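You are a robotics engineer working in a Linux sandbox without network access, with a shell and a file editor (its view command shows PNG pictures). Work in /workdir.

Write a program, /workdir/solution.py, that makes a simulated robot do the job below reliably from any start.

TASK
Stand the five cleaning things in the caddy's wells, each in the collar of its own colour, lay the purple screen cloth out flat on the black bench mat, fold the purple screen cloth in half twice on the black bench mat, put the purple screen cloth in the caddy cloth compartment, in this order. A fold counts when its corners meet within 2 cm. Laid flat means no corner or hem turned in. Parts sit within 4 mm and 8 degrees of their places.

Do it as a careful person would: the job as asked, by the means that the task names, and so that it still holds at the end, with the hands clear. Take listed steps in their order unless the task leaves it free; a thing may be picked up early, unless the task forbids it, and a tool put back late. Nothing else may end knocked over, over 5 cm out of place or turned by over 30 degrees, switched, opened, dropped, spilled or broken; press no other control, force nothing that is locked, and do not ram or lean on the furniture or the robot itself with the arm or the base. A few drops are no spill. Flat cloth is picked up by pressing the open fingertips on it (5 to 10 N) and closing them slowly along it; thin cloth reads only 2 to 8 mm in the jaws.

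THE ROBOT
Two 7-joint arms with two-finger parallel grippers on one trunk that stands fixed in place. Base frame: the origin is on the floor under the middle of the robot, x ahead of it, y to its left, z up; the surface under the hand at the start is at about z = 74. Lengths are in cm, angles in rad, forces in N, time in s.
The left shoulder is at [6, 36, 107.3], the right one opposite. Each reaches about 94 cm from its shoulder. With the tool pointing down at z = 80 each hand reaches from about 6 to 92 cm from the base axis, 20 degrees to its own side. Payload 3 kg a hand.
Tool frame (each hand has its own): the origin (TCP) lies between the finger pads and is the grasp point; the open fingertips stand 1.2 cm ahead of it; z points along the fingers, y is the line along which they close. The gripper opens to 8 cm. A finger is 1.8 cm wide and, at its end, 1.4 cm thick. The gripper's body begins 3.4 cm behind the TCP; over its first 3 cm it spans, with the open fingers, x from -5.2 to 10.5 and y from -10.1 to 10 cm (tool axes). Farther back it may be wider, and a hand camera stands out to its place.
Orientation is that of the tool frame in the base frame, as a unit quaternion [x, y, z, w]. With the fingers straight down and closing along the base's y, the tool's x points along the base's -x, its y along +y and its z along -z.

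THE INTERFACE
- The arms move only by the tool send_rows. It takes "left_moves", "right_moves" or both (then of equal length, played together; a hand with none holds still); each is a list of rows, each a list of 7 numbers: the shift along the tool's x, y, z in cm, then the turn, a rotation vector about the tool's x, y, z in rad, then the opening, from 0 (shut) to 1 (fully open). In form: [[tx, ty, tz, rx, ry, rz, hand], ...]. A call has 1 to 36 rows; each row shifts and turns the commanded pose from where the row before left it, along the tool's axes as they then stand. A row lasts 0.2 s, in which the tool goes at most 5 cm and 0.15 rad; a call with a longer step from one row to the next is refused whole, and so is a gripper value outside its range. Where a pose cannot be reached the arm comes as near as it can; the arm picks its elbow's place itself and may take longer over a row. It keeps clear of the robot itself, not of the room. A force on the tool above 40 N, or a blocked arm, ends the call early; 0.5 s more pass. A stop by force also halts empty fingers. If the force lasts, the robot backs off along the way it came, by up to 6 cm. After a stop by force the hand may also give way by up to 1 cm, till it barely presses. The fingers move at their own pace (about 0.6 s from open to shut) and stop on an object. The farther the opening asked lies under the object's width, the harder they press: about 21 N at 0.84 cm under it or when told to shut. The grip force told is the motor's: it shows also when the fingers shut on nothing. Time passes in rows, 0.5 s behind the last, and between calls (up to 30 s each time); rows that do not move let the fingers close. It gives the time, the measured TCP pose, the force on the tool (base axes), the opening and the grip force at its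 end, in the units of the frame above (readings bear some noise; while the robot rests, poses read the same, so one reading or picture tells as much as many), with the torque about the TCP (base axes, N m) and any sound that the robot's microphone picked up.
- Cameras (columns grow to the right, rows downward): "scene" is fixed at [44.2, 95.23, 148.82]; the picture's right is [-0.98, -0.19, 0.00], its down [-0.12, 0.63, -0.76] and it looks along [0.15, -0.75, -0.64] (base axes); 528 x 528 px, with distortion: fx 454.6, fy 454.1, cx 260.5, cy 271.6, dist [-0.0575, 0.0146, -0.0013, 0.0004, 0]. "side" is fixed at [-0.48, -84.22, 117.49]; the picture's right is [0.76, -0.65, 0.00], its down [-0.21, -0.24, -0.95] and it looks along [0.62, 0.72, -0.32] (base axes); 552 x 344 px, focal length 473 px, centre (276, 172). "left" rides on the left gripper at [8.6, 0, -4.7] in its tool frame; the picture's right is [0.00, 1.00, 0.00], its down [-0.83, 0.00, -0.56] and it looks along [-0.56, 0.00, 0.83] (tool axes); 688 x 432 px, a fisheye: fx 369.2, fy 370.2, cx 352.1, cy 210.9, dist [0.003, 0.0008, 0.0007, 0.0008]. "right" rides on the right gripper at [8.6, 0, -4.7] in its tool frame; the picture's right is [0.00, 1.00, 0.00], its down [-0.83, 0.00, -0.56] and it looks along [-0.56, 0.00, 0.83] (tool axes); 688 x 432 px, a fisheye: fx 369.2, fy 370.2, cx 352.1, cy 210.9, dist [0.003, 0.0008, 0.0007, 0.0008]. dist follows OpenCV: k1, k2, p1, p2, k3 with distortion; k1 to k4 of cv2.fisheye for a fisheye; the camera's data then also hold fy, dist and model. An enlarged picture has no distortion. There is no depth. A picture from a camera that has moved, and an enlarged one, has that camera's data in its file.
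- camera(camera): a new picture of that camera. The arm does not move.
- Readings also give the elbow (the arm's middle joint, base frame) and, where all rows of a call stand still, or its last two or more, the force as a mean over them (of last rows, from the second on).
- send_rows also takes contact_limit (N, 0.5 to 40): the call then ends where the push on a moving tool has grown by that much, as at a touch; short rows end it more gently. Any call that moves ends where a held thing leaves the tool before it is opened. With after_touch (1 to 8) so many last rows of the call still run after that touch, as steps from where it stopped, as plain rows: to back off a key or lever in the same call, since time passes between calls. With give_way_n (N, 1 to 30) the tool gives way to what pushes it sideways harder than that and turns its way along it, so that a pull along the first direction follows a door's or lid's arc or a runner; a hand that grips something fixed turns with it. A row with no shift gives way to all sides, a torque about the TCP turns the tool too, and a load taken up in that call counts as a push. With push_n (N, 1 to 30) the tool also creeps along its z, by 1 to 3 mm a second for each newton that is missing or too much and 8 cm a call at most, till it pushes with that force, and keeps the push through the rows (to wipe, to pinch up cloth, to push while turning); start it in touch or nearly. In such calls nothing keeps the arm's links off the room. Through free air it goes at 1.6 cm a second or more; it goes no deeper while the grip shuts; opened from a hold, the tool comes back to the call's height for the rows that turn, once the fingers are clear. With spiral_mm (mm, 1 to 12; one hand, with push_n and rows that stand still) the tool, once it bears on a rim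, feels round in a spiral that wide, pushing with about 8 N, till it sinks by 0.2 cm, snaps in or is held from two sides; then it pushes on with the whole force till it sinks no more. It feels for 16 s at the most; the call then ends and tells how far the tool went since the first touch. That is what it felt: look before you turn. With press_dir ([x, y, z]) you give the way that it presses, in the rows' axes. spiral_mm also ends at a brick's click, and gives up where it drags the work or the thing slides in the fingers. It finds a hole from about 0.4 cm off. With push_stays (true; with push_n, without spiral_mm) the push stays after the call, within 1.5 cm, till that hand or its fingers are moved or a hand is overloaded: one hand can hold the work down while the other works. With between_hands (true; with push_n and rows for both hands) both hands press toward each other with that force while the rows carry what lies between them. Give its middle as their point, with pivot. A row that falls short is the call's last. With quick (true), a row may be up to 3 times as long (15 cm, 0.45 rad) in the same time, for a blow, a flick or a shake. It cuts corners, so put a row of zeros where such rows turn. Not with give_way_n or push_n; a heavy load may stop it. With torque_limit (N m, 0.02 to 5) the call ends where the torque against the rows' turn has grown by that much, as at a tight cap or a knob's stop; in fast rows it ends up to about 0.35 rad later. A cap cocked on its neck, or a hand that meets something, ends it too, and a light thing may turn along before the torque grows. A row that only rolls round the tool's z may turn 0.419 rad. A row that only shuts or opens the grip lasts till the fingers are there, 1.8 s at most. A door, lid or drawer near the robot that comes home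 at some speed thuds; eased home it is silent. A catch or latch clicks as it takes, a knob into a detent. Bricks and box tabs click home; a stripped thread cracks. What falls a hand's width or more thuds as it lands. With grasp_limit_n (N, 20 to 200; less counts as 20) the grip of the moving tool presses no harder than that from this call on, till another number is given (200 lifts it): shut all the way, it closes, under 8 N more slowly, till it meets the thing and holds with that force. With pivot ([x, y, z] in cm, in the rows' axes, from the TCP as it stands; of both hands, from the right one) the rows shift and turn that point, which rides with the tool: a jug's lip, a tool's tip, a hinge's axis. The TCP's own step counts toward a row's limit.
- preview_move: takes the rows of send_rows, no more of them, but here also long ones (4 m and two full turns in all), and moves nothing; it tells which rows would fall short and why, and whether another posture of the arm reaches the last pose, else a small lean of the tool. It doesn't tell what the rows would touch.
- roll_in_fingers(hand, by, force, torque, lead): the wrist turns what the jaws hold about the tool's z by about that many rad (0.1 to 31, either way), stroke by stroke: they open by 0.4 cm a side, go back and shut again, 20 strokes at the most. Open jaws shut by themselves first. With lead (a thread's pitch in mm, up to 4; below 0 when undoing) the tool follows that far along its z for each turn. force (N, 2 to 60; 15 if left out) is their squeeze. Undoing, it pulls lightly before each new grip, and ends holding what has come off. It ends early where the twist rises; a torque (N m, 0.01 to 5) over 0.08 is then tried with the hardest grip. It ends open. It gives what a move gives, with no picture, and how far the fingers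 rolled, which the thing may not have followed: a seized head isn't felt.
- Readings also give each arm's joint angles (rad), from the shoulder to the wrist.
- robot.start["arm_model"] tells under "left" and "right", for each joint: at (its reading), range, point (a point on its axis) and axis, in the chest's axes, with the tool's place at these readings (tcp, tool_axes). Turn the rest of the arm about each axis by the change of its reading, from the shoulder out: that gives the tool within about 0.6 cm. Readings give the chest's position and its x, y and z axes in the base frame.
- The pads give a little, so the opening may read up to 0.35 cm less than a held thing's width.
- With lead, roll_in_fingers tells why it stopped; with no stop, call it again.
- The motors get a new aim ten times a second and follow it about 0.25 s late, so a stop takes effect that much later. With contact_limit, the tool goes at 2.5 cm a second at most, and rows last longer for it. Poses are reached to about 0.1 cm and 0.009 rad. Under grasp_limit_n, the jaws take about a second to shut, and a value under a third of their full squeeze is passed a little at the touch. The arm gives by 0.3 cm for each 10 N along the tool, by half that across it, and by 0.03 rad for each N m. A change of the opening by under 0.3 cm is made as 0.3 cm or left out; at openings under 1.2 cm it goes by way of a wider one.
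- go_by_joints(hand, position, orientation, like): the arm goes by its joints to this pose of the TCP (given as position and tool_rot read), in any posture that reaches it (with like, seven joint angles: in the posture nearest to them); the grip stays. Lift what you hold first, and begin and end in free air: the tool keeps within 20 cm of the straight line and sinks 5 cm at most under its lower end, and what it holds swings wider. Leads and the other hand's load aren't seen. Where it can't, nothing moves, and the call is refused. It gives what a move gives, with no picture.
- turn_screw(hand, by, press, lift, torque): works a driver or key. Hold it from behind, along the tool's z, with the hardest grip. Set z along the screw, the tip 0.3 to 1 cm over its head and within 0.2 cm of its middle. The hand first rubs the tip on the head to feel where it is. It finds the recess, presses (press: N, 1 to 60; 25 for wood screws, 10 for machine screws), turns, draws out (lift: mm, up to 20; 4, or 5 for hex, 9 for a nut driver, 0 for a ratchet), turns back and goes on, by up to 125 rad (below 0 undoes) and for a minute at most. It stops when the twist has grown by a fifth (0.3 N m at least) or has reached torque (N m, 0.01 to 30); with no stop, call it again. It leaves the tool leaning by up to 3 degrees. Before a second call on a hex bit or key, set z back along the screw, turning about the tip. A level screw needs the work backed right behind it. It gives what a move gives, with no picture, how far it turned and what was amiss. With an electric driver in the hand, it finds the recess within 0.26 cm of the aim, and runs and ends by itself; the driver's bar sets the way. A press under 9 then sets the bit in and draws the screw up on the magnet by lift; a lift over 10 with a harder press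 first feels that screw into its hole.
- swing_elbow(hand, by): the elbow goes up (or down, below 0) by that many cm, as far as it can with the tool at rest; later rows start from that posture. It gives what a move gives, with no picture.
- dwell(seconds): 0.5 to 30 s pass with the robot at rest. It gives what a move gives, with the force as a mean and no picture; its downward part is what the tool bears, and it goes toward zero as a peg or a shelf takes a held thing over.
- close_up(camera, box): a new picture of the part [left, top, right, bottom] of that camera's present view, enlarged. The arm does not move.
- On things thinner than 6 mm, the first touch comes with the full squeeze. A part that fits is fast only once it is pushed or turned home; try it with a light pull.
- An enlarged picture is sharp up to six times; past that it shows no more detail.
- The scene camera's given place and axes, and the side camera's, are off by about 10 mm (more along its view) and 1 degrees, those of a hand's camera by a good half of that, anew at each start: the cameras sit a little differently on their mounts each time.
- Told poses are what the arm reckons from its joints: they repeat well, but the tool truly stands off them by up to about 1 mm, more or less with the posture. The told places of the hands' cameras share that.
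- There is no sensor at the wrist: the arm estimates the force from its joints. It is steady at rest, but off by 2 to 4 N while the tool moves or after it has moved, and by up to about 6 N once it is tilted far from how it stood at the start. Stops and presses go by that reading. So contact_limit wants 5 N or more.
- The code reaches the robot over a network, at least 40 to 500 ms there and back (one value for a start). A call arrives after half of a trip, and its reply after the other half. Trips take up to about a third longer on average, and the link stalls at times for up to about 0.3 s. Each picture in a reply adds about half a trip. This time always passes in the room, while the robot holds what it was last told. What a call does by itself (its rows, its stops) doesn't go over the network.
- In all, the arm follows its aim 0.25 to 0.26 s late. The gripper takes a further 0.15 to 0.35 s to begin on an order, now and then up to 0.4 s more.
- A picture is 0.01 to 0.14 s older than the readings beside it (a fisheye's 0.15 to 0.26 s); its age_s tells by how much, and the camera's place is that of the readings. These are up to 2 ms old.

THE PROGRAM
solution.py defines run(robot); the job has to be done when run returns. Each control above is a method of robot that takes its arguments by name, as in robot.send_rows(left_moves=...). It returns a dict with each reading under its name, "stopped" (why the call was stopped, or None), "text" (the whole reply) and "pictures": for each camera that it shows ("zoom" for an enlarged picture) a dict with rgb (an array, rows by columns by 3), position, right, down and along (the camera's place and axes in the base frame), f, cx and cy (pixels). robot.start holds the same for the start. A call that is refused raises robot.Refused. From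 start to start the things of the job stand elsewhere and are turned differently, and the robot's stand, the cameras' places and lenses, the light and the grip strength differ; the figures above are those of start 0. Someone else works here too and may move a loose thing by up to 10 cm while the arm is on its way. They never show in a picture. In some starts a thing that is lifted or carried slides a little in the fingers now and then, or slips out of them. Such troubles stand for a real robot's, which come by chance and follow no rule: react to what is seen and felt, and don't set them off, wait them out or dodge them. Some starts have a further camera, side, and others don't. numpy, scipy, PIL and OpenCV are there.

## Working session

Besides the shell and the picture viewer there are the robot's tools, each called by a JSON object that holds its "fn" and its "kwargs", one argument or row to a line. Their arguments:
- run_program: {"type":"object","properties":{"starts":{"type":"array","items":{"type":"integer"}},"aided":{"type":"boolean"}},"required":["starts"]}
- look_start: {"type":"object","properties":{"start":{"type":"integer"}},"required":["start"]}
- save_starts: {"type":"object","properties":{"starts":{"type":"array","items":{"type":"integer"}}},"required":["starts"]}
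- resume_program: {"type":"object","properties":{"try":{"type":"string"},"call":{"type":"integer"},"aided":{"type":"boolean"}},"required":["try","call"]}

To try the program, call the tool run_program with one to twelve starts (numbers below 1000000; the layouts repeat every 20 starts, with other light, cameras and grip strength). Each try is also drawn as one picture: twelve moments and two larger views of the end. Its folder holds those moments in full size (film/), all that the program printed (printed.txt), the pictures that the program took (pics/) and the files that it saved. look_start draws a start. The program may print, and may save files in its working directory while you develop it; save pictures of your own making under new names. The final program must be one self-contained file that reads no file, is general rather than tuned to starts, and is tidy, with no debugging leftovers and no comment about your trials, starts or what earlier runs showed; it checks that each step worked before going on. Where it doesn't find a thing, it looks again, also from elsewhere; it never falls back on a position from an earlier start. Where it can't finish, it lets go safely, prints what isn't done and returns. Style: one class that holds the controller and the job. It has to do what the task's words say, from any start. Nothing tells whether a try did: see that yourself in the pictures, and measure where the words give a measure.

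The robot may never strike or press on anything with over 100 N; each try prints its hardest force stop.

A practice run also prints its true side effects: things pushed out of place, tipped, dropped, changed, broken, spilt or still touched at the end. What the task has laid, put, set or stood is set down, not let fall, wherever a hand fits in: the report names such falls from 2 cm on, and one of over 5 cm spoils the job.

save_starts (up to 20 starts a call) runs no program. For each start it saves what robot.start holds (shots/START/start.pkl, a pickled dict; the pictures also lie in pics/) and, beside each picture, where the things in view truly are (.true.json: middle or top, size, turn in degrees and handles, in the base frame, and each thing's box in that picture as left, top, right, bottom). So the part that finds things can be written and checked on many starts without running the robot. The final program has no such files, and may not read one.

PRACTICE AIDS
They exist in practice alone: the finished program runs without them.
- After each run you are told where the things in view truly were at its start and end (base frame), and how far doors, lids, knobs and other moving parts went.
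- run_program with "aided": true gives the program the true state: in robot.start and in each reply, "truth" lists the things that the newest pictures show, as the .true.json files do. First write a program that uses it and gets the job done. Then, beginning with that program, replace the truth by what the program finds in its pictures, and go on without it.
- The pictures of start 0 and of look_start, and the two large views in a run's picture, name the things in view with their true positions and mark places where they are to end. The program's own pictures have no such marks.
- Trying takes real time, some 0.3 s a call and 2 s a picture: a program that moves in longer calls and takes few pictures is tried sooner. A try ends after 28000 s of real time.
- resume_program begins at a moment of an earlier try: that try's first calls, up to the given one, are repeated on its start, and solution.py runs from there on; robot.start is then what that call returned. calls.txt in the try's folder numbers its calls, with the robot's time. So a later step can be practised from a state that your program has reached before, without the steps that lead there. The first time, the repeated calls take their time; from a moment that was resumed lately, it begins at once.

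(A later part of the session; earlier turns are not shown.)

```bash
cd /workdir; cat src/70_cloth.py src/90_run.py
```

```text
    # ------------------------------------------------------------------ handling the cloth

    def spot(self, depth, across=0.0, height=BENCH):
        """A point at a depth from the bench's front edge, across from the lane that both hands reach well."""
        return self.at_height(self.on_mat(depth - FRONT, np.clip(-self.mat[1] - 2, -8.0, 4.0) + across), height)

    def leaning(self, yaw, lean, toward):
        """The stance at a yaw in which the fingers lean toward a bearing."""
        return (yaw, *(lean * self.heading(toward - yaw)))

    def pose_at(self, hand, position, yaw):
        """A position with the stance at this yaw that leans least and still reaches it."""
        stances = [self.leaning(yaw, lean, self.azimuth(hand, position)) for lean in (0, 4, -4, 8, -8, 12, -12, 16, 20)]
        return np.array(position, float), next((s for s in stances if self.reaches(hand, position, s, 0.7)), stances[0])

    def can_take(self, hand, corner, hem):
        """Whether a corner lies on the bench where a hand, in line with one of its hems, gets both fingertips onto it."""
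        point = self.at_height(corner.tip + 3 * corner.inward, BENCH + 2)
        position, stance = self.pose_at(hand, point, self.easy_yaw(hand, point, self.bearing(corner.edges[hem])))
        return corner.tip[0] > self.spot(0.5)[0] and self.reaches(hand, position, stance, 0.7) and abs(stance[2]) < 5

    def overlook(self, hand, point, height=40.0):
        """The cloth's outline, seen from nearly straight above a point, or None."""
        for pitch in (-25, -15, -5, 5, 15):
            sight = self.heading(pitch + 27)
            eye = self.at_height(point, BENCH) + height * np.array([-sight[1], 0, sight[0]])
            position = eye - self.tool(0, pitch) @ [8.6, 0, -4.7]
            if self.reaches(hand, position, (0, pitch), 1.0):
                break
        self.travel(hand, position, (0, pitch), 0.2)
        return self.cloth_shape(self.look(hand))

    def find_cloth(self, height=46.0):
        """The cloth's outline, looked for first where it was left and then all over the bench."""
        for place in (self.cloth_place, self.spot(21), self.on_mat(-3, -41), self.on_mat(-3, 35)):
            shape = None
            for _ in range(0 if place is None else 3):
                hand = "left" if place[1] > self.spot(21, 6)[1] else "right"
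                self.use(hand)
                shape = self.overlook(hand, place, height)
                if not shape or shape.sure.mean() > 0.99:
                    break
                place, height = shape.middle, 46.0
            if shape:
                self.cloth_place = shape.middle
                return shape
        raise Unfinished("the cloth was not found")

    def has_cloth(self, *hands):
        return all(0.07 < self.width(hand) < 1.5 and self.opening[hand] == 0 for hand in hands)

    def apart(self):
        return float(np.linalg.norm(self.position("left") - self.position("right")))

    def hover(self, poses, gap):
        """Bring one or both hands over their poses; two of them turn before they come near each other."""
        if len(poses) == 2:
            self.move(**{h: [(self.at_height(p, 92.0) + [0, SIDE[h] * max(17 - abs(p[1] - self.spot(0)[1]), 0), 0], s, gap / 8)]
                         for h, (p, s) in poses.items()})
        self.move(**{h: [(self.at_height(p, 89.0), s, gap / 8)] for h, (p, s) in poses.items()})

    def touch(self, poses, gap, force):
        """Set the fingertips of one or both hands, gap apart, down on the cloth."""
        self.move(step=2.0, **{h: [(self.at_height(p, BENCH + 4.8), s, gap / 8)] for h, (p, s) in poses.items()})
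        self.check(all(self.arrived(h, self.at_height(p, BENCH + 4.8), s, 0.6) for h, (p, s) in poses.items()),
                   "a hand did not reach the cloth")
        self.move(step=0.8, options={"contact_limit": 8}, **{h: [(self.at_height(p, BENCH + TIP + 0.65),)] for h, (p, _) in poses.items()})
        self.send({h: [[0.0] * 6 + [gap / 8]] * 2 for h in poses}, push_n=force)

    def gather(self, hands, gap, end, force, toward=(0.0, 0.0)):
        """Close the pressed fingertips slowly from gap to end; the finger on the side `toward` stays in place."""
        for _ in range(3):
            gaps = np.r_[gap, np.arange(gap - 0.4, max(end, 1.3), -0.4), [g for g in (0.9, 0.45) if end < g < gap], [end] * 4]
            ways = {h: self.at_height(toward, 0.0) @ self.orientation(h) / 2 for h in hands}
            rows = {h: [[*(ways[h] * shut).tolist(), 0.0, 0.0, 0.0, g / 8] for g, shut in zip(gaps, -np.diff(np.r_[gap, gaps]))]
                    for h in hands}
            if not self.send(rows, push_n=force):
                return
            gap = max(end, *(self.width(h) for h in hands))

    def pinch(self, poses, gap, force=7, toward=(0.0, 0.0)):
        """Pinch up the cloth with one or both hands; returns whether they hold it."""
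        self.touch(poses, gap, force)
        self.gather(poses, gap, 0.0, force, toward)
        self.move(step=0.6, rest=1, **{h: [(self.position(h) + 1.2 * UP, None, 0.0)] for h in poses})
        if self.has_cloth(*poses):
            return True
        self.release(*poses)
        return False

    def lift_off(self, *hands):
        self.move(step=2.0, **{h: [(self.at_height(self.position(h), max(89.0, self.position(h)[2])),)] for h in hands})

    def release(self, *hands, gap=4.0):
        """Open the fingers where they are and lift them off."""
        self.move(rest=3, **{h: [(None, None, gap / 8)] for h in hands})
        self.lift_off(*hands)

    def take(self, hand, corner, hem, along=1.3, across=3.2, gap=4.0):
        """Pinch the cloth at a corner, a little along one of its hems, closing along the other."""
        for attempt in range(3):
            yaw = self.easy_yaw(hand, corner.tip, self.bearing(corner.edges[hem]))
            if not -185 < SIDE[hand] * (yaw - self.azimuth(hand, corner.tip)) < 95:
                yaw -= 180 * np.sign(yaw)
            self.travel(hand, *self.pose_at(hand, self.at_height(corner.tip, 89.0), yaw), 0.2)
            shape = self.cloth_shape(self.look(hand))
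            self.check(shape and cdist([corner.tip], shape.points).min() < 2.0, "the cloth's corner was not where it had been seen")
            corner = min((c for c in shape.corners if np.linalg.norm(c.tip - corner.tip) < 2.5), key=lambda c: c.flaw, default=corner)
            yaw += self.wrap(self.bearing(corner.edges[hem]) - yaw, 180)
            point = corner.tip + (along + 0.3 * attempt) * corner.edges[hem] + (across + 0.5 * attempt) * corner.edges[1 - hem]
            if self.pinch({hand: self.pose_at(hand, self.at_height(point, BENCH + 2), yaw)}, gap + 0.8 * attempt):
                return
        raise Unfinished("the cloth's corner could not be pinched")

    def tow(self, step=2.5, **paths):
        """Lead the held cloth along a path for each hand."""
        self.check(not self.move(step=step, rest=1, **paths) and self.has_cloth(*paths), "the cloth was lost on the way")

    def lead(self, hand, points, yaw, step=2.5):
        """Lead the cloth with one hand through points given as (depth, across, height)."""
        self.tow(step, **{hand: [self.pose_at(hand, self.spot(*point), yaw) for point in points]})

    def lead_both(self, points, apart, yaws=(-90, 90), step=2.5):
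        """The same with both hands side by side; the points are for the middle between them."""
        self.tow(step, **{hand: [self.pose_at(hand, self.spot(depth, across + SIDE[hand] * apart / 2, height), yaw)
                                 for depth, across, height in points] for hand, yaw in zip(HANDS, yaws)})

    def pause(self):
        """Let the hanging cloth come to rest."""
        self.call("dwell", seconds=1.5)

    def stretch(self, most):
        """Draw the hands apart until the cloth between them is taut; returns how far apart they are."""
        self.go("left", self.position("left") + [0, max(most - self.apart(), 0.1), 0], step=0.25, options={"contact_limit": 5})
        return self.apart()

    def let_down(self):
        """Lower whatever cloth the hands still hold onto the mat, let go, and take the hands away."""
        hands = [hand for hand in HANDS if self.has_cloth(hand)]
        if hands:
            middle = np.mean([self.position(hand) for hand in hands], axis=0)
            if middle[2] > 80 or middle[0] < self.spot(3)[0]:
                goal = self.spot(18, 0, 78.5)
                shifts = [self.at_height(goal, max(middle[2], 86.0)) - middle, goal - middle]
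                self.move(step=2.5, **{hand: [(self.position(hand) + shift,) for shift in shifts] for hand in hands})
                self.cloth_place = goal[:2]
            self.release(*hands)
        self.part()

    def part(self):
        """Lift both hands and take them to their own sides."""
        self.lift_off(*HANDS)
        if self.apart() < 34:
            self.move(**{h: [(self.position(h) + [0, SIDE[h] * 14, 3],)] for h in HANDS})

    # ------------------------------------------------------------------ laying the cloth out

    def toss(self, shape, attempt):
        """Take the cloth up at one place and trail it out on the mat, so that the corner farthest from there lies
        free. Returns that corner."""
        reach = shape.points - shape.middle
        farthest = np.argmax(np.linalg.norm(reach, axis=1)) + attempt * len(reach) // 4
        point = shape.middle + reach[farthest % len(reach)] * (0.55 if attempt and self.within(self.mat, shape.middle, MAT / 2) else 0.0)
        hand = "right" if self.reaches("right", self.at_height(point, BENCH + TIP), (0, 0), 0.5) else "left"
        self.use(hand)
        pose = self.pose_at(hand, self.at_height(point, BENCH + 3.5), 0)
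        self.travel(hand, self.at_height(pose[0], 90.0), pose[1], 0.75)
        self.go(hand, pose[0], step=1.0, options={"contact_limit": 6})
        self.move(rest=3, **{hand: [(None, None, 0.0)]})
        self.check(self.has_cloth(hand) or self.pinch({hand: pose}, 5.0), "the cloth could not be taken up")
        self.cloth_place = self.spot(19, -6)[:2]
        start = -34 if hand == "right" else -10
        self.tow(3.0, **{hand: [self.pose_at(hand, point, 0) for point in (self.at_height(pose[0], 112.0), self.spot(19, start, 114.0))]})
        self.pause()
        self.lead(hand, [(19, start, 106.0), (19, 5, 80.0), (19, 11, 78.0)], 0, 3.0)
        self.release(hand)
        self.use("right")
        return self.free_corner("right", self.spot(21, -10), -90)

    def free_corner(self, hand, point, way):
        shape = self.overlook(hand, point)
        self.check(shape, "the cloth was not where it had been laid")
        return self.trailing(shape, self.heading(way))

    def hold_across(self, first):
        """Get two opposite corners into the hands: trailed by one, the cloth shows the other at its end."""
        self.use("right")
        self.take("right", first, 1)
        self.cloth_place = self.spot(17, -16)[:2]
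        across = self.position("right")[1] - self.spot(0)[1]
        self.lead("right", [(19, across / 2, 100.0), (17, 7, 121.0)], 135, 3.5)
        self.pause()
        self.lead("right", [(17, 7, 118.5), (17, -2, 114.5), (17, -12, 109.0), (17, -35, 83.0), (17, -42, 77.5)], 135, 3.0)
        corner = self.free_corner("left", self.spot(17, -6), 90)
        self.check(np.linalg.norm(corner.tip - self.position("right")[:2]) > 33.0, "the opposite corner did not lie free")
        self.take("left", corner, 1, 1.5, 6.5)

    def hold_along(self):
        """Trail the cloth by its diagonal, which shows a third corner, and move the left hand to that one."""
        yaws = (self.stance("left")[0] + self.wrap(-45 - self.stance("left")[0], 180), 135)
        near = max(4.0, 36.0 - self.spot(0)[0])
        self.cloth_place = self.spot(near + 18)[:2]
        self.lead_both([(17, -10, 96.0), (near + 4, -1, 103.0)], np.clip(self.apart() - 4, 24, 28), yaws, 3.0)
        apart = self.stretch(40.0) - 1.2
        self.check(apart > 31.0, "the cloth was not held by opposite corners")
        self.pause()
        self.lead_both([(near + depth, -1, height) for depth, height in ((0, 102.0), (0, 98.5), (6, 95.5), (11, 91.5), (23, 80.0), (27, 78.0))],
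                       apart, yaws)
        self.release("left")
        self.go("right", None, self.leaning(135, 24, 80))
        corner = self.free_corner("left", self.spot(near + 14), 195)
        hem = self.position("right")[:2] - corner.tip
        self.check(21 < np.linalg.norm(hem) < 32, "no neighbouring corner lay free")
        self.take("left", corner, int(np.argmax(corner.edges @ hem)))

    def take_hem(self, ends):
        """Take two neighbouring corners, one in each hand, and turn the hem between them across the bench."""
        self.use("right")
        for hand, corner, other in (("right", ends[1], ends[0]), ("left", ends[0], ends[1])):
            self.take(hand, corner, int(np.argmax(corner.edges @ (other.tip - corner.tip))))
        line, middle = self.bearing(ends[0].tip - ends[1].tip), (self.position("left") + self.position("right")) / 2
        middles = np.linspace(self.at_height(middle, 92.0), self.spot(22, 0, 98.0), 6)
        self.tow_pair([self.pair(middle, turned, 25.0, 0, (12, 12)) for middle, turned in zip(middles, np.linspace(line, 90, 6))], 2.5)

    def lay(self):
        """Lay the cloth down toward the robot. Where enough of it lies on the mat, the hem that was held
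        is let go over the bench's edge, where it unfolds."""
        self.cloth_place = self.spot(19)[:2]
        self.lead_both([(22, 0, 98.0), (20, 0, 109.0)], np.clip(self.apart() - 2, 21, 22), step=3.0)
        apart = self.stretch(28.5) - 0.7
        self.check(apart > 22.0, "the cloth was not held by the ends of a hem")
        self.pause()
        self.lead_both([(34, 0, 109.0), (34, 0, 105.5), (27, 0, 102.0), (21, 0, 97.5), (6, 0, 82.0)], apart, step=2.0)
        view = self.look("left")
        band = [self.spot(depth, across) for depth in (17, 18, 19) for across in range(-9, 10)]
        self.check(np.mean(self.sample(self.coloured(view, PURPLE), self.project(view, band))) > 0.7, "the cloth did not hang open")
        self.lead_both([(5, 0, 81.0), (-3, 0, 77.5)], apart, step=2.0)
        self.release(*HANDS)
        self.use("right")
        shape = self.overlook("right", self.spot(15), 42.0)
        self.check(shape, "the cloth was not where it had been laid")
        self.draw_back(self.rectangle(shape))

    def draw_back(self, box):
        """Press on the cloth's far side and slide it back from the bench's edge onto the mat, which smooths it."""
        points = ndimage.gaussian_filter1d(box.shape.points, 2, axis=0, mode="wrap")
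        places = {h: points[np.argmax(points @ [1.0, SIDE[h]])] - [2.4, SIDE[h] * 2.8] for h in HANDS}
        spread = places["left"] - places["right"]
        if spread[1] < 22.5 or abs(spread[0]) > 8:
            far = np.median(points[points[:, 0] > points[:, 0].max() - 2], axis=0)
            places = {"left" if far[1] > self.spot(0)[1] else "right": far + 4 * self.unit(box.shape.middle - far)}
            self.use(*places)
        poses = {h: self.pose_at(h, self.at_height(place, BENCH + 2), -SIDE[h] * 30) for h, place in places.items()}
        self.hover(poses, 0.0)
        self.touch(poses, 0.0, 6.5)
        goals = {h: self.pose_at(h, [self.spot(35.0)[0], *self.position(h)[1:]], -SIDE[h] * 30) for h in poses}
        self.move(step=0.7, rest=1, options={"push_n": 6.5}, **{h: [goal] for h, goal in goals.items()})
        self.part()
        self.cloth_place = self.spot(22)[:2]

    def smooth(self, box):
        """Brush the corners that are curled in outward with a shut fingertip."""
        for tip in box.tips[box.gaps > 0.75]:
            hand, out = "left" if tip[1] > box.middle[1] else "right", self.unit(tip - box.middle)
            yaw = self.wrap(self.bearing(out) + SIDE[hand] * 20, 180) - SIDE[hand] * 20
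            end, stance = self.pose_at(hand, self.at_height(tip, BENCH + TIP + 0.4), yaw)
            start = end - 7.0 * self.at_height(out, 0.0)
            self.use(hand)
            self.travel(hand, start + 3 * UP, stance, 0.0)
            self.move(step=0.4, rest=2, options={"contact_limit": 8}, **{hand: [(start,), (end,)]})
            self.lift_off(hand)

    # ------------------------------------------------------------------ the job

    def work(self):
        self.survey()
        self.find_things()
        self.stock_caddy()
        self.cloth_place = self.heap[:, :2].mean(0) if len(self.heap) else None
        self.do_cloth()
        self.heap = np.zeros((0, 3))
        self.locate_caddy()
        self.stock_caddy()
        for hand in HANDS:
            self.park(hand)

    def give_up(self, trouble):
        """Tell what is not done, put down whatever is held and take the hands away."""
        undone = [f"stand the {name} in its well" for name in THINGS if name not in self.stocked] + list(CLOTH_STEPS[self.stage:])
        print(f"Stopped because {trouble}. Not done: {'; '.join(undone) or 'the last look at the caddy'}.")
        try:
            if self.held and self.holding(self.held.hand, self.held):
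                self.set_down(self.held.hand, self.held)
            self.let_down()
            for hand in HANDS:
                self.park(hand)
        except Unfinished as further:
            print(f"The hands could not be taken away: {further}.")


def run(robot):
    job = Job(robot)
    try:
        job.work()
    except Unfinished as trouble:
        job.give_up(trouble)
```

```bash
cd /workdir; cat src/60_clothsee.py; cat harness.py dev.py exp1.py
```

```text
    # ------------------------------------------------------------------ seeing the cloth

    def cloth_shape(self, view):
        """The cloth's outline on the bench, counter-clockwise and evenly spaced, or None."""
        low = self.on_mat(-32, -62)
        mask, seen = self.from_above(view, self.coloured(view, PURPLE).astype(np.float32), low, low + [64, 130], CELL, BENCH + 0.1)
        mask = ndimage.binary_opening(ndimage.binary_closing(seen & (mask > 0.5), iterations=2))
        contours, _ = cv2.findContours(mask.astype(np.uint8), cv2.RETR_EXTERNAL, cv2.CHAIN_APPROX_NONE)
        contour = max(contours, key=cv2.contourArea, default=None)
        if contour is None or cv2.contourArea(contour) * CELL ** 2 < 6:
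            return None
        cells = contour[:, 0, ::-1]
        points = ndimage.gaussian_filter1d(low + cells * CELL, 1.2, axis=0, mode="wrap")
        if cv2.contourArea(points.astype(np.float32), oriented=True) < 0:
            points, cells = points[::-1], cells[::-1]
        sure = ~ndimage.binary_dilation(~seen, iterations=3)[tuple(cells.T)]
        run = np.r_[0, np.cumsum(np.linalg.norm(np.diff(points, axis=0), axis=1))]
        even = np.arange(0, run[-1], CELL)
        points = np.column_stack([np.interp(even, run, column) for column in points.T])
        shape = SimpleNamespace(view=view, points=points, sure=np.interp(even, run, sure) > 0.99,
                                area=cv2.contourArea(contour) * CELL ** 2, middle=low + np.argwhere(mask).mean(0) * CELL)
        shape.corners = self.corners(shape)
        return shape

    def corners(self, shape):
        """The outline's pointed places, each with its two edges and how far it is from a flat right angle."""
        points, reach = shape.points, int(2.5 / CELL)
        before, after = points - np.roll(points, reach, 0), np.roll(points, -reach, 0) - points
        turn = np.degrees(np.arctan2(before[:, 0] * after[:, 1] - before[:, 1] * after[:, 0], np.sum(before * after, 1)))
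        found = []
        for k in np.flatnonzero((turn == ndimage.maximum_filter1d(turn, 2 * reach, mode="wrap")) & (turn > 35)):
            arcs = [(k + way * np.arange(int(0.7 / CELL), int(4.5 / CELL))) % len(points) for way in (1, -1)]
            if not shape.sure[np.r_[k, arcs[0][:12], arcs[1][:12]]].all():
                continue
            middles = np.array([points[arc].mean(0) for arc in arcs])
            edges = np.array([np.linalg.svd(points[arc] - middle)[2][0] for arc, middle in zip(arcs, middles)])
            edges *= np.sign(np.sum(edges * (middles - points[k]), 1))[:, None]
            normals = edges[:, ::-1] * [-1, 1]
            angle = np.degrees(np.arccos(np.clip(edges[0] @ edges[1], -1, 1)))
            if not 15 < angle < 150:
                continue
            tip = np.linalg.solve(normals, np.sum(normals * middles, 1))
            waviness = max(np.std((points[arc] - middle) @ normal) for arc, middle, normal in zip(arcs, middles, normals))
            blunt = np.linalg.norm(points - tip, axis=1).min()
            found.append(SimpleNamespace(tip=tip if blunt < 0.6 else points[k], edges=edges, inward=self.unit(edges.sum(0)),
                                         angle=angle, index=k, flaw=abs(angle - 88) / 20 + waviness / 0.15 + blunt / 0.6))
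        return found

    def rectangle(self, shape):
        """The least rectangle round an outline: its size and how much of it is filled; also the four
        points where the cloth's hems would meet, and how far the outline stays from each of them."""
        box = cv2.boxPoints(cv2.minAreaRect(shape.points.astype(np.float32))).astype(float)
        ends = box[np.argsort(box @ self.heading(self.mat[2]))].reshape(2, 2, 2)
        corners = np.array([end[np.argsort(-end[:, 1])] for end in ends])
        depth, width = corners[1, 0] - corners[0, 0], corners[0, 0] - corners[0, 1]
        size = np.linalg.norm([depth, width], axis=1)
        tips = []
        for corner in corners.reshape(4, 2):
            ways = self.unit([depth, width])
            ways *= np.sign(ways @ (box.mean(0) - corner))[:, None]
            local = (shape.points - corner) @ ways.T
            hems = [local[(np.abs(local[:, 1 - k] - 5.5) < 2) & (local[:, k] < size[k] / 2), k] for k in (0, 1)]
            tips.append(corner + [np.median(hem) if len(hem) else 0.0 for hem in hems] @ ways)
        return SimpleNamespace(tips=np.array(tips), size=size, inward=self.unit(depth), leftward=self.unit(width),
                               middle=box.mean(0), filled=shape.area / size.prod(), shape=shape,
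                               gaps=cdist(tips, shape.points).min(1))

    def side(self, box, way):
        """The middle of that side of a rectangle's cloth which faces a way."""
        offsets = box.shape.points - box.middle
        return box.middle + way * np.median((offsets @ way)[(np.abs(offsets @ [-way[1], way[0]]) < 3.5) & (offsets @ way > 0)])

    def form(self, box, slack=0.0):
        """1, 2 or 3 where a rectangle is the cloth laid flat, neatly folded once or neatly folded twice; else 0."""
        for form, size, over, filled, gap in ((1, (CLOTH, CLOTH), 3.2, 0.945, 1.1),
                                              (2, (CLOTH / 2, CLOTH), 2.4, 0.935, 1.2),
                                              (3, (CLOTH / 2, CLOTH / 2), 2.4, 0.9, (1.8, 1.8, 2.6, 1.8))):
            excess = box.size - size
            if (-0.5 < excess.min() and excess.sum() < over + slack and box.filled > filled - slack / 100
                    and np.all(box.gaps - slack < gap)):
                return form
        return 0

    def hems(self, view, point, inward):
        """Where the lower and the upper hem of the folded cloth lie, measured inward from a point.
        The lower one is the cloth's outline; the upper one shows as a thin dark line."""
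        depth, across = np.arange(-2.0, 5.5, 0.04), np.linspace(-1.4, 1.4, 15)
        pixels = self.project(view, self.at_height(self.placed([*point, self.bearing(inward)], *np.meshgrid(depth, across)), BENCH + 0.1))
        tint = self.sample(self.tint(view, PURPLE), pixels).mean(0)
        lower = depth[np.argmax(tint > 0.3 * np.percentile(tint, 80))]
        groove = ndimage.gaussian_filter(np.log(self.sample(self.grey(view), pixels) + 5), (0.7, 1.8), order=(0, 2))
        lines = depth[np.argmax(groove * (np.abs(depth - lower - 2.1) < 1.8), axis=1)]
        upper = np.median(lines)
        return lower, upper if np.mean(np.abs(lines - upper) < 0.3) > 0.6 else lower

    def trailing(self, shape, direction):
        """The well formed corner that lies farthest in a direction, or else the outline's farthest point."""
        tip = shape.points[np.argmax(shape.points @ direction)]
        inward = self.bearing(shape.points[np.linalg.norm(shape.points - tip, axis=1) < 6].mean(0) - tip)
        blunt = SimpleNamespace(tip=tip, edges=self.heading(inward + np.array([-45, 45])).T, angle=90, flaw=3.5)
        corners = [c for c in shape.corners if c.tip @ direction > tip @ direction - 4 and c.angle < 125]
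        return max([*corners, blunt], key=lambda c: c.tip @ direction - 2 * c.flaw)

    def roughness(self, view, corner):
        """How steeply the shading changes just inside a corner, where folds or other layers lie on it."""
        steps = np.stack(np.meshgrid(*[np.arange(0.8, 6.5, 0.25)] * 2), -1)
        pixels = self.project(view, self.at_height(corner.tip + steps @ corner.edges, BENCH + 0.1))
        shade = np.log(self.sample(cv2.GaussianBlur(self.grey(view), (0, 0), 1.0), pixels) + 5)
        return np.percentile(np.hypot(*np.gradient(shade, 0.25))[steps.sum(-1) < 8], 90)

    def best_corner(self, shape):
        """The corner that lies flattest and freest of those which the right hand can take, or None."""
        rated = [(c.flaw + self.roughness(shape.view, c) / 0.15, c) for c in shape.corners if self.can_take("right", c, 1)]
        return min((option for option in rated if option[0] < 3.3), key=lambda option: option[0], default=(0, None))[1]

    def hem_ends(self, shape):
        """Two clean corners with a whole hem between them, the one for the left hand first, or None. A cloth
        that lies nearly flat is rather taken so that it turns over, which brings up what is tucked under it."""
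        options = []
        for a, b in ((a, b) for a in shape.corners for b in shape.corners if max(a.flaw, b.flaw) < 2.0):
            way, line = self.unit(a.tip - b.tip), self.bearing(a.tip - b.tip)
            hem = int(np.argmax(a.edges @ -way))
            if (-2.4 < np.linalg.norm(a.tip - b.tip) - CLOTH < 1.5 and min(a.edges[hem] @ -way, b.edges[1 - hem] @ way) > 0.95
                    and -25 < line < 140 and self.can_take("left", a, hem) and self.can_take("right", b, 1 - hem)):
                options.append((a.flaw + b.flaw + abs(line - 90) / 60 + 1.5 * (hem != (shape.area > 900)), (a, b)))
        return min(options, key=lambda option: option[0], default=(0, None))[1]

# ---- dev harness
import pickle, time, sys
class Dev(Job):
    def __init__(s, robot):
        s.logf = open('log.txt', 'w'); s.k = 0; s.calls = 0
        robot.start.setdefault('arm_model', pickle.load(open('/workdir/shots/0/start.pkl', 'rb'))['arm_model'])
        super().__init__(robot)
    def restore(s, path):
        d = pickle.load(open('/workdir/runs/' + path + '.pkl', 'rb'))
        s.mount, s.mat, s.balance, s.caddy = d['mount'], d['mat'], d['balance'], d['caddy']
        for h in HANDS:
            if s.width(h) < 0.6: s.opening[h] = 0.0
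    def log(s, *a):
        a = [np.round(x, 2).tolist() if isinstance(x, np.ndarray) and x.dtype != object else round(float(x), 2) if isinstance(x, (float, np.floating)) else x for x in a]
        print(f"[{s.calls} t{s.state['time']:.0f}]", *a, file=s.logf, flush=True)
    def call(s, name, **kw):
        s.calls += 1
        if s.state['time'] > getattr(s, 'cap', 1250): raise KeyError('time cap')
        r = super().call(name, **kw)
        if r.get('stopped') and 'as much as was asked' not in r['stopped']: s.log('STOP', r['stopped'][:130])
        odd = [l[:160] for l in r['text'].split('\n') if 'short' in l]
        if odd and name != 'preview_move': s.log('NOTE', odd)
        return r
    def look(s, camera, name=None):
        return s.keep(super().look(camera), camera, name)
    def zoom(s, camera, box, name):
        return s.keep(s.view(camera, s.call('close_up', camera=camera, box=box)['pictures']['zoom']), camera, name)
    def snap(s, name, centre=None, half=26, camera='scene'):
        if not hasattr(s, 'fixed'): s.fixed = {}
        if camera not in s.fixed: s.fixed[camera] = Job.look(s, camera)
        v = s.fixed[camera]; c = s.spot(21, 0, 78.0) if centre is None else np.array(centre, float)
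        u = s.project(v, c); r = half * v.focal[0] / np.linalg.norm(c - v.origin)
        H, W = v.rgb.shape[:2]
        s.zoom(camera, [int(max(0, u[0] - r)), int(max(0, u[1] - r * .63)), int(min(W, u[0] + r)), int(min(H, u[1] + r * .63))], name)
    def keep(s, v, camera, name):
        d = dict(vars(v)); d['state'] = {k: x for k, x in s.state.items() if k not in ('pictures', 'text', 'arm_model')}
        d['mount'] = {h: m.copy() for h, m in s.mount.items()}; d['mat'] = s.mat; d['balance'] = s.balance; d['caddy'] = s.caddy
        rgb = d.pop('rgb'); d['png'] = cv2.imencode('.png', rgb)[1]
        d['call'] = s.calls
        pickle.dump(d, open((name or f'v{s.calls:03d}_{camera}') + '.pkl', 'wb'))
        return v
    def truth(s, key):
        for t in s.state.get('truth', []):
            if key in t['name']: return t
    def cl(s, tag=''):
        t = s.truth('purple')
        if t: s.log('   cloth', tag, t['own_corners'], t.get('lies_open'), t.get('top_z')); return np.array(t['own_corners'])
    def st(s, tag=''):
        s.log(tag, *[x for h in HANDS for x in (h[0], s.position(h), s.width(h), s.force(h))])
    def pose_truth(s, name):
        t = s.truth(name)
        return t and (t['centre'], t['tilt'])
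    def pick(s, hand, name, stance):
        f = s.seen[name].foot; up = s.seen[name].standing
        r = super().pick(hand, name, stance)
        s.log('PICK', hand, name[:3], 'up' if up else 'LYING', np.round(stance), f, '->', r and 'ok', 'w', s.width(hand), '' if r else s.pose_truth(name))
        return r
    def check_grip(s, hand, held, view):
        f0 = held.foot.copy(); r = super().check_grip(hand, held, view)
        ax = s.orientation(hand); foot = s.position(hand) + ax @ held.foot; axis = ax @ held.axis
        t = s.truth(held.name); c = foot + axis * THINGS[held.name].shape[-1][0] / 2
        if not r or np.linalg.norm(held.foot - f0) > 0.4 or (t and np.linalg.norm(c - t['centre']) > 0.25):
            s.log('  grip', r, 'moved', held.foot - f0, 'axis', axis, 'centre', c, 'w', s.width(hand), s.pose_truth(held.name))
        return r
    def fit_caddy(s, view, *a):
        c = s.caddy; r = super().fit_caddy(view, *a)
        if not r or (not a and np.linalg.norm(s.well(THINGS['green polish jar']) - s.well(THINGS['green polish jar'], c)) > 0.2): s.log('  caddy', r, s.caddy)
        return r
    def lower(s, hand, held, level, step):
        r = super().lower(hand, held, level, step)
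        if r > level + 0.75: s.log('  lower', level, 'reached', r, s.force(hand))
        return r
    def carry(s, hand, held, route, stance):
        r = super().carry(hand, held, route, stance)
        if not r: s.log('  CARRY LOST', held.name, s.position(hand), s.width(hand))
        return r
    def insert(s, held):
        r = super().insert(held); s.log('INSERT', held.name[:3], r); return r
    def seated(s, view, thing):
        r = super().seated(view, thing)
        if not r: s.log('NOT SEATED', thing.hue)
        return r
    def search(s, name, near):
        if name not in s.seen: s.log('SEARCH', name[:3])
        return super().search(name, near)
    def shape_log(s, tag, sh):
        s.log(tag, 'area', round(sh.area), [(np.round(c.tip, 1).tolist(), round(c.angle), round(float(c.flaw), 1)) for c in sh.corners if c.flaw < 3.5]); s.cl()
def tb():
    import traceback
    return ' | '.join(l.strip() for l in traceback.format_exc().split('\n')[-8:] if '~' not in l and '^' not in l)[-420:]
def traced(name, after=None):
    def f(s, *a, **k):
        r = getattr(Job, name)(s, *a, **k)
        if after: after(s, r, *a)
        return r
    setattr(Dev, name, f)

def corner_error(s, tip):
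    t = s.truth('purple')
    return t and round(float(np.linalg.norm(np.array(t['own_corners'])[:, :2] - tip, axis=1).min()), 1)
def brief(s):
    t = s.truth('purple')
    if not t: return ''
    c = np.array(t['own_corners']); d = np.linalg.norm(c[:, None] - c, axis=2)
    return f"open {t.get('lies_open')} top {t.get('top_z')} d {np.round(np.sort(d[np.triu_indices(4, 1)]), 1).tolist()} z {c[:, 2].max()}"
def _has(s, *hands):
    r = Job.has_cloth(s, *hands)
    import inspect
    if inspect.stack()[1].function == 'pinch' and (not r or inspect.stack()[2].function != 'take'):
        s.log('pinch ok' if r else 'pinch FAILED', *[x for h in hands for x in (h[0], s.width(h), s.state[h + '_gripper_force'])])
    return r
Dev.has_cloth = _has
traced('trailing', lambda s, r, sh, d: s.log('  trailing', np.round(r.tip, 1).tolist(), round(r.angle), round(float(r.flaw), 1), 'dist', round(float(np.linalg.norm(r.tip - s.position('right')[:2])), 1), 'err', corner_error(s, r.tip)))
traced('stretch', lambda s, r, *a: s.log('  stretch', r, s.width('left'), s.width('right')))
def lowest(s):
    t = s.truth('purple')
    return t and np.round(np.sort(s.position('right')[2] - np.array(t['own_corners'])[:, 2])).astype(int).tolist()
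def layered(s, tag, origin=None):
    # corners [outer-bottom, inner-bottom, inner-top, outer-top] as (along line, ahead, z), relative to the inner-bottom one
    t = s.truth('purple')
    if t and getattr(s, 'order', None) is not None:
        c = np.array(t['own_corners'])[s.order]
        s.log('  LAY4', tag, ' '.join('(%.1f %.1f %.1f)' % tuple(p) for p in c[[0, 2, 3]] - c[1]), 'max %.1f' % cdist(c, c).max())
def _fold_again(s, box):
    t = s.truth('purple'); s.order = None
    if t:
        c = np.array(t['own_corners']); k = np.argsort(c[:, 1]); r, l = k[:2], k[2:]
        s.order = [*r[np.argsort(-c[r, 2])], *l[np.argsort(c[l, 2])]]; layered(s, 'strip')
    Job.fold_again(s, box); s.log('FOLD_AGAIN done')
def _withdraw(s):
    if s.apart() < 20: layered(s, 'held'); s.log('   widths', s.width('left'), s.width('right'), s.state['left_gripper_force'], s.state['right_gripper_force'])
    Job.withdraw(s)
Dev.withdraw = _withdraw
def _box(s, r, sh):
    if sh is getattr(s, 'lastshape', None): return
    s.lastshape = sh
    s.log('BOX', s.form(r), 'at', np.round(r.middle, 1), 'size', np.round(r.size, 1), 'fill', r.filled, 'gaps', np.round(r.gaps.ravel(), 1), '|', brief(s))
    if r.size.max() < 19: layered(s, 'box')
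traced('rectangle', _box)
for _n in ('toss', 'hold_across', 'hold_along', 'smooth', 'take_hem', 'lay', 'draw_back', 'fold_once', 'fold_again', 'stow', 'stock_caddy'):
    traced(_n, lambda s, r, *a, _n=_n: s.log(_n.upper(), 'done'))
Dev.fold_again = _fold_again
def _check(s, condition, trouble):
    if not condition: s.log('TROUBLE', trouble)
    Job.check(condition, trouble)
Dev.check = _check
def print(*a, **k):
    import builtins
    if 'file' in k: builtins.print(*a, **k)
def runno():
    import os
    return int(os.path.basename(os.getcwd())[:3])
def startno():
    import os
    return int(os.getcwd().split('start')[-1].split('_')[0])

def _hems(s, r, *a):
    s.log('  HEMS lower', float(r[0]), 'bare', float(r[1] - r[0])); layered(s, 'rucked')
traced('hems', _hems)
for _n in ('turn', 'set_down'):
    traced(_n, lambda s, r, hand, held, _n=_n: s.log(_n.upper(), held.name[:3], s.stance(hand), s.width(hand), s.pose_truth(held.name)))
traced('give_up', lambda s, r, t: s.log('GAVE UP', t))
traced('roll_free', lambda s, r, hand, name, middle, *a: (Job.look(s, 'scene'), s.log('ROLL', name[:3], 'from', middle, s.pose_truth(name))))
traced('best_corner', lambda s, r, sh: s.log('  best', r and (np.round(r.tip, 1).tolist(), round(float(r.flaw), 1), round(float(s.roughness(sh.view, r)), 2), 'err', corner_error(s, r.tip)), len(sh.corners)))
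import sys, glob, pickle, json, time, numpy as np
def source(): return ''.join(open(f).read() for f in sorted(glob.glob('/workdir/src/*.py')))
def load():
    src=source(); open('/workdir/_job.py','w').write(src)
    import importlib, _job
    importlib.reload(_job); return _job
class Fake:
    def __init__(s,i): s.start=pickle.load(open(f'/workdir/shots/{i}/start.pkl','rb'))
def truth0(i):
    d={}
    for f in glob.glob(f'/workdir/shots/{i}/pics/*.true.json'):
        for o in json.load(open(f))['things']: d[o['name']]=o
    return d
def build(exp):
    open('/workdir/solution.py','w').write(source().split('\ndef run(robot)')[0]+open('/workdir/harness.py').read()+'\n'+open(exp).read())
from types import SimpleNamespace
import cv2, os
from PIL import Image
def loadview(path):
    d=pickle.load(open(path,'rb'))
    if d.get('png') is not None: d['rgb']=cv2.imdecode(d['png'],cv2.IMREAD_COLOR)
    d.setdefault('gap',8.0)
    return SimpleNamespace(**d)
def runs(n=None):
    al=sorted(glob.glob('/workdir/runs/*'))
    n=n or int(os.path.basename(al[-1])[:3])
    return sorted([d for d in al if int(os.path.basename(d)[:3])==n],key=lambda d:int(d.split('start')[-1].split('_')[0]))
def showv(paths,cols=3,scale=0.7,out='/workdir/v/a.png'):
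    from tools import sheet
    paths=[p for p in paths if os.path.exists(p)]
    sheet([loadview(p).rgb for p in paths],cols,out,scale,[p.split('start')[-1].replace('.pkl','') for p in paths])

def setup(J,d,first='c0'):
    """Job with calibration and white balance from a run's saved views"""
    i=int(d.split('start')[-1].split('_')[0]); j=J.Job(Fake(i%20)); fs=sorted(glob.glob(d+'/*.pkl'),key=os.path.getmtime)
    w=loadview(fs[-1]); j.mount=w.mount; j.mat=w.mat
    if hasattr(w,'balance'): j.balance=w.balance; j.caddy=w.caddy; return j
    for h in J.HANDS:
        view=[v for v in map(loadview,fs[:2]) if v.camera==h][0]
        grid = j.at_height(j.on_mat(*np.meshgrid(np.linspace(-20, 20, 30), np.linspace(-26, 26, 30))), 74)
        pixels = j.project(view, grid); c,r = pixels[j.clear_of_fingers(view, pixels)].astype(int).T
        n = np.median(view.rgb[r,c], axis=0); j.balance[h]=n.mean()/n
    return j
def overlay(j,v,thing,foot,axis,half=50,k=4):
    u=j.project(v,j.outline(v,thing,foot,axis)); c=u.mean(0); half=max(half,0.65*np.ptp(u,axis=0).max()); k=360/(2*half)
    M=np.array([[k,0,(half-c[0])*k],[0,k,(half-c[1])*k]])
    im=cv2.warpAffine(v.rgb,M,(360,360),flags=cv2.INTER_CUBIC)
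    p,n,f=j.trace(v,j.tint(v,thing),thing,foot,axis,0.3)
    for a,b,ok in zip(u,p,f):
        cv2.circle(im,tuple(((M@np.r_[a,1])*16).astype(int)),20,(255,255,255),-1,cv2.LINE_AA,4)
        if ok: cv2.circle(im,tuple(((M@np.r_[b,1])*16).astype(int)),20,(255,0,255),-1,cv2.LINE_AA,4)
    return im
if __name__=='__main__': build(sys.argv[1])
def run(robot):
    j = Dev(robot); n = startno(); j.cap = 1400
    try:
        j.work(); j.log('DONE')
    except Unfinished as e:
        j.log(tb()); j.cap = 9999; j.give_up(e)
    except Exception as e:
        j.log(tb())
    j.log('END')
```

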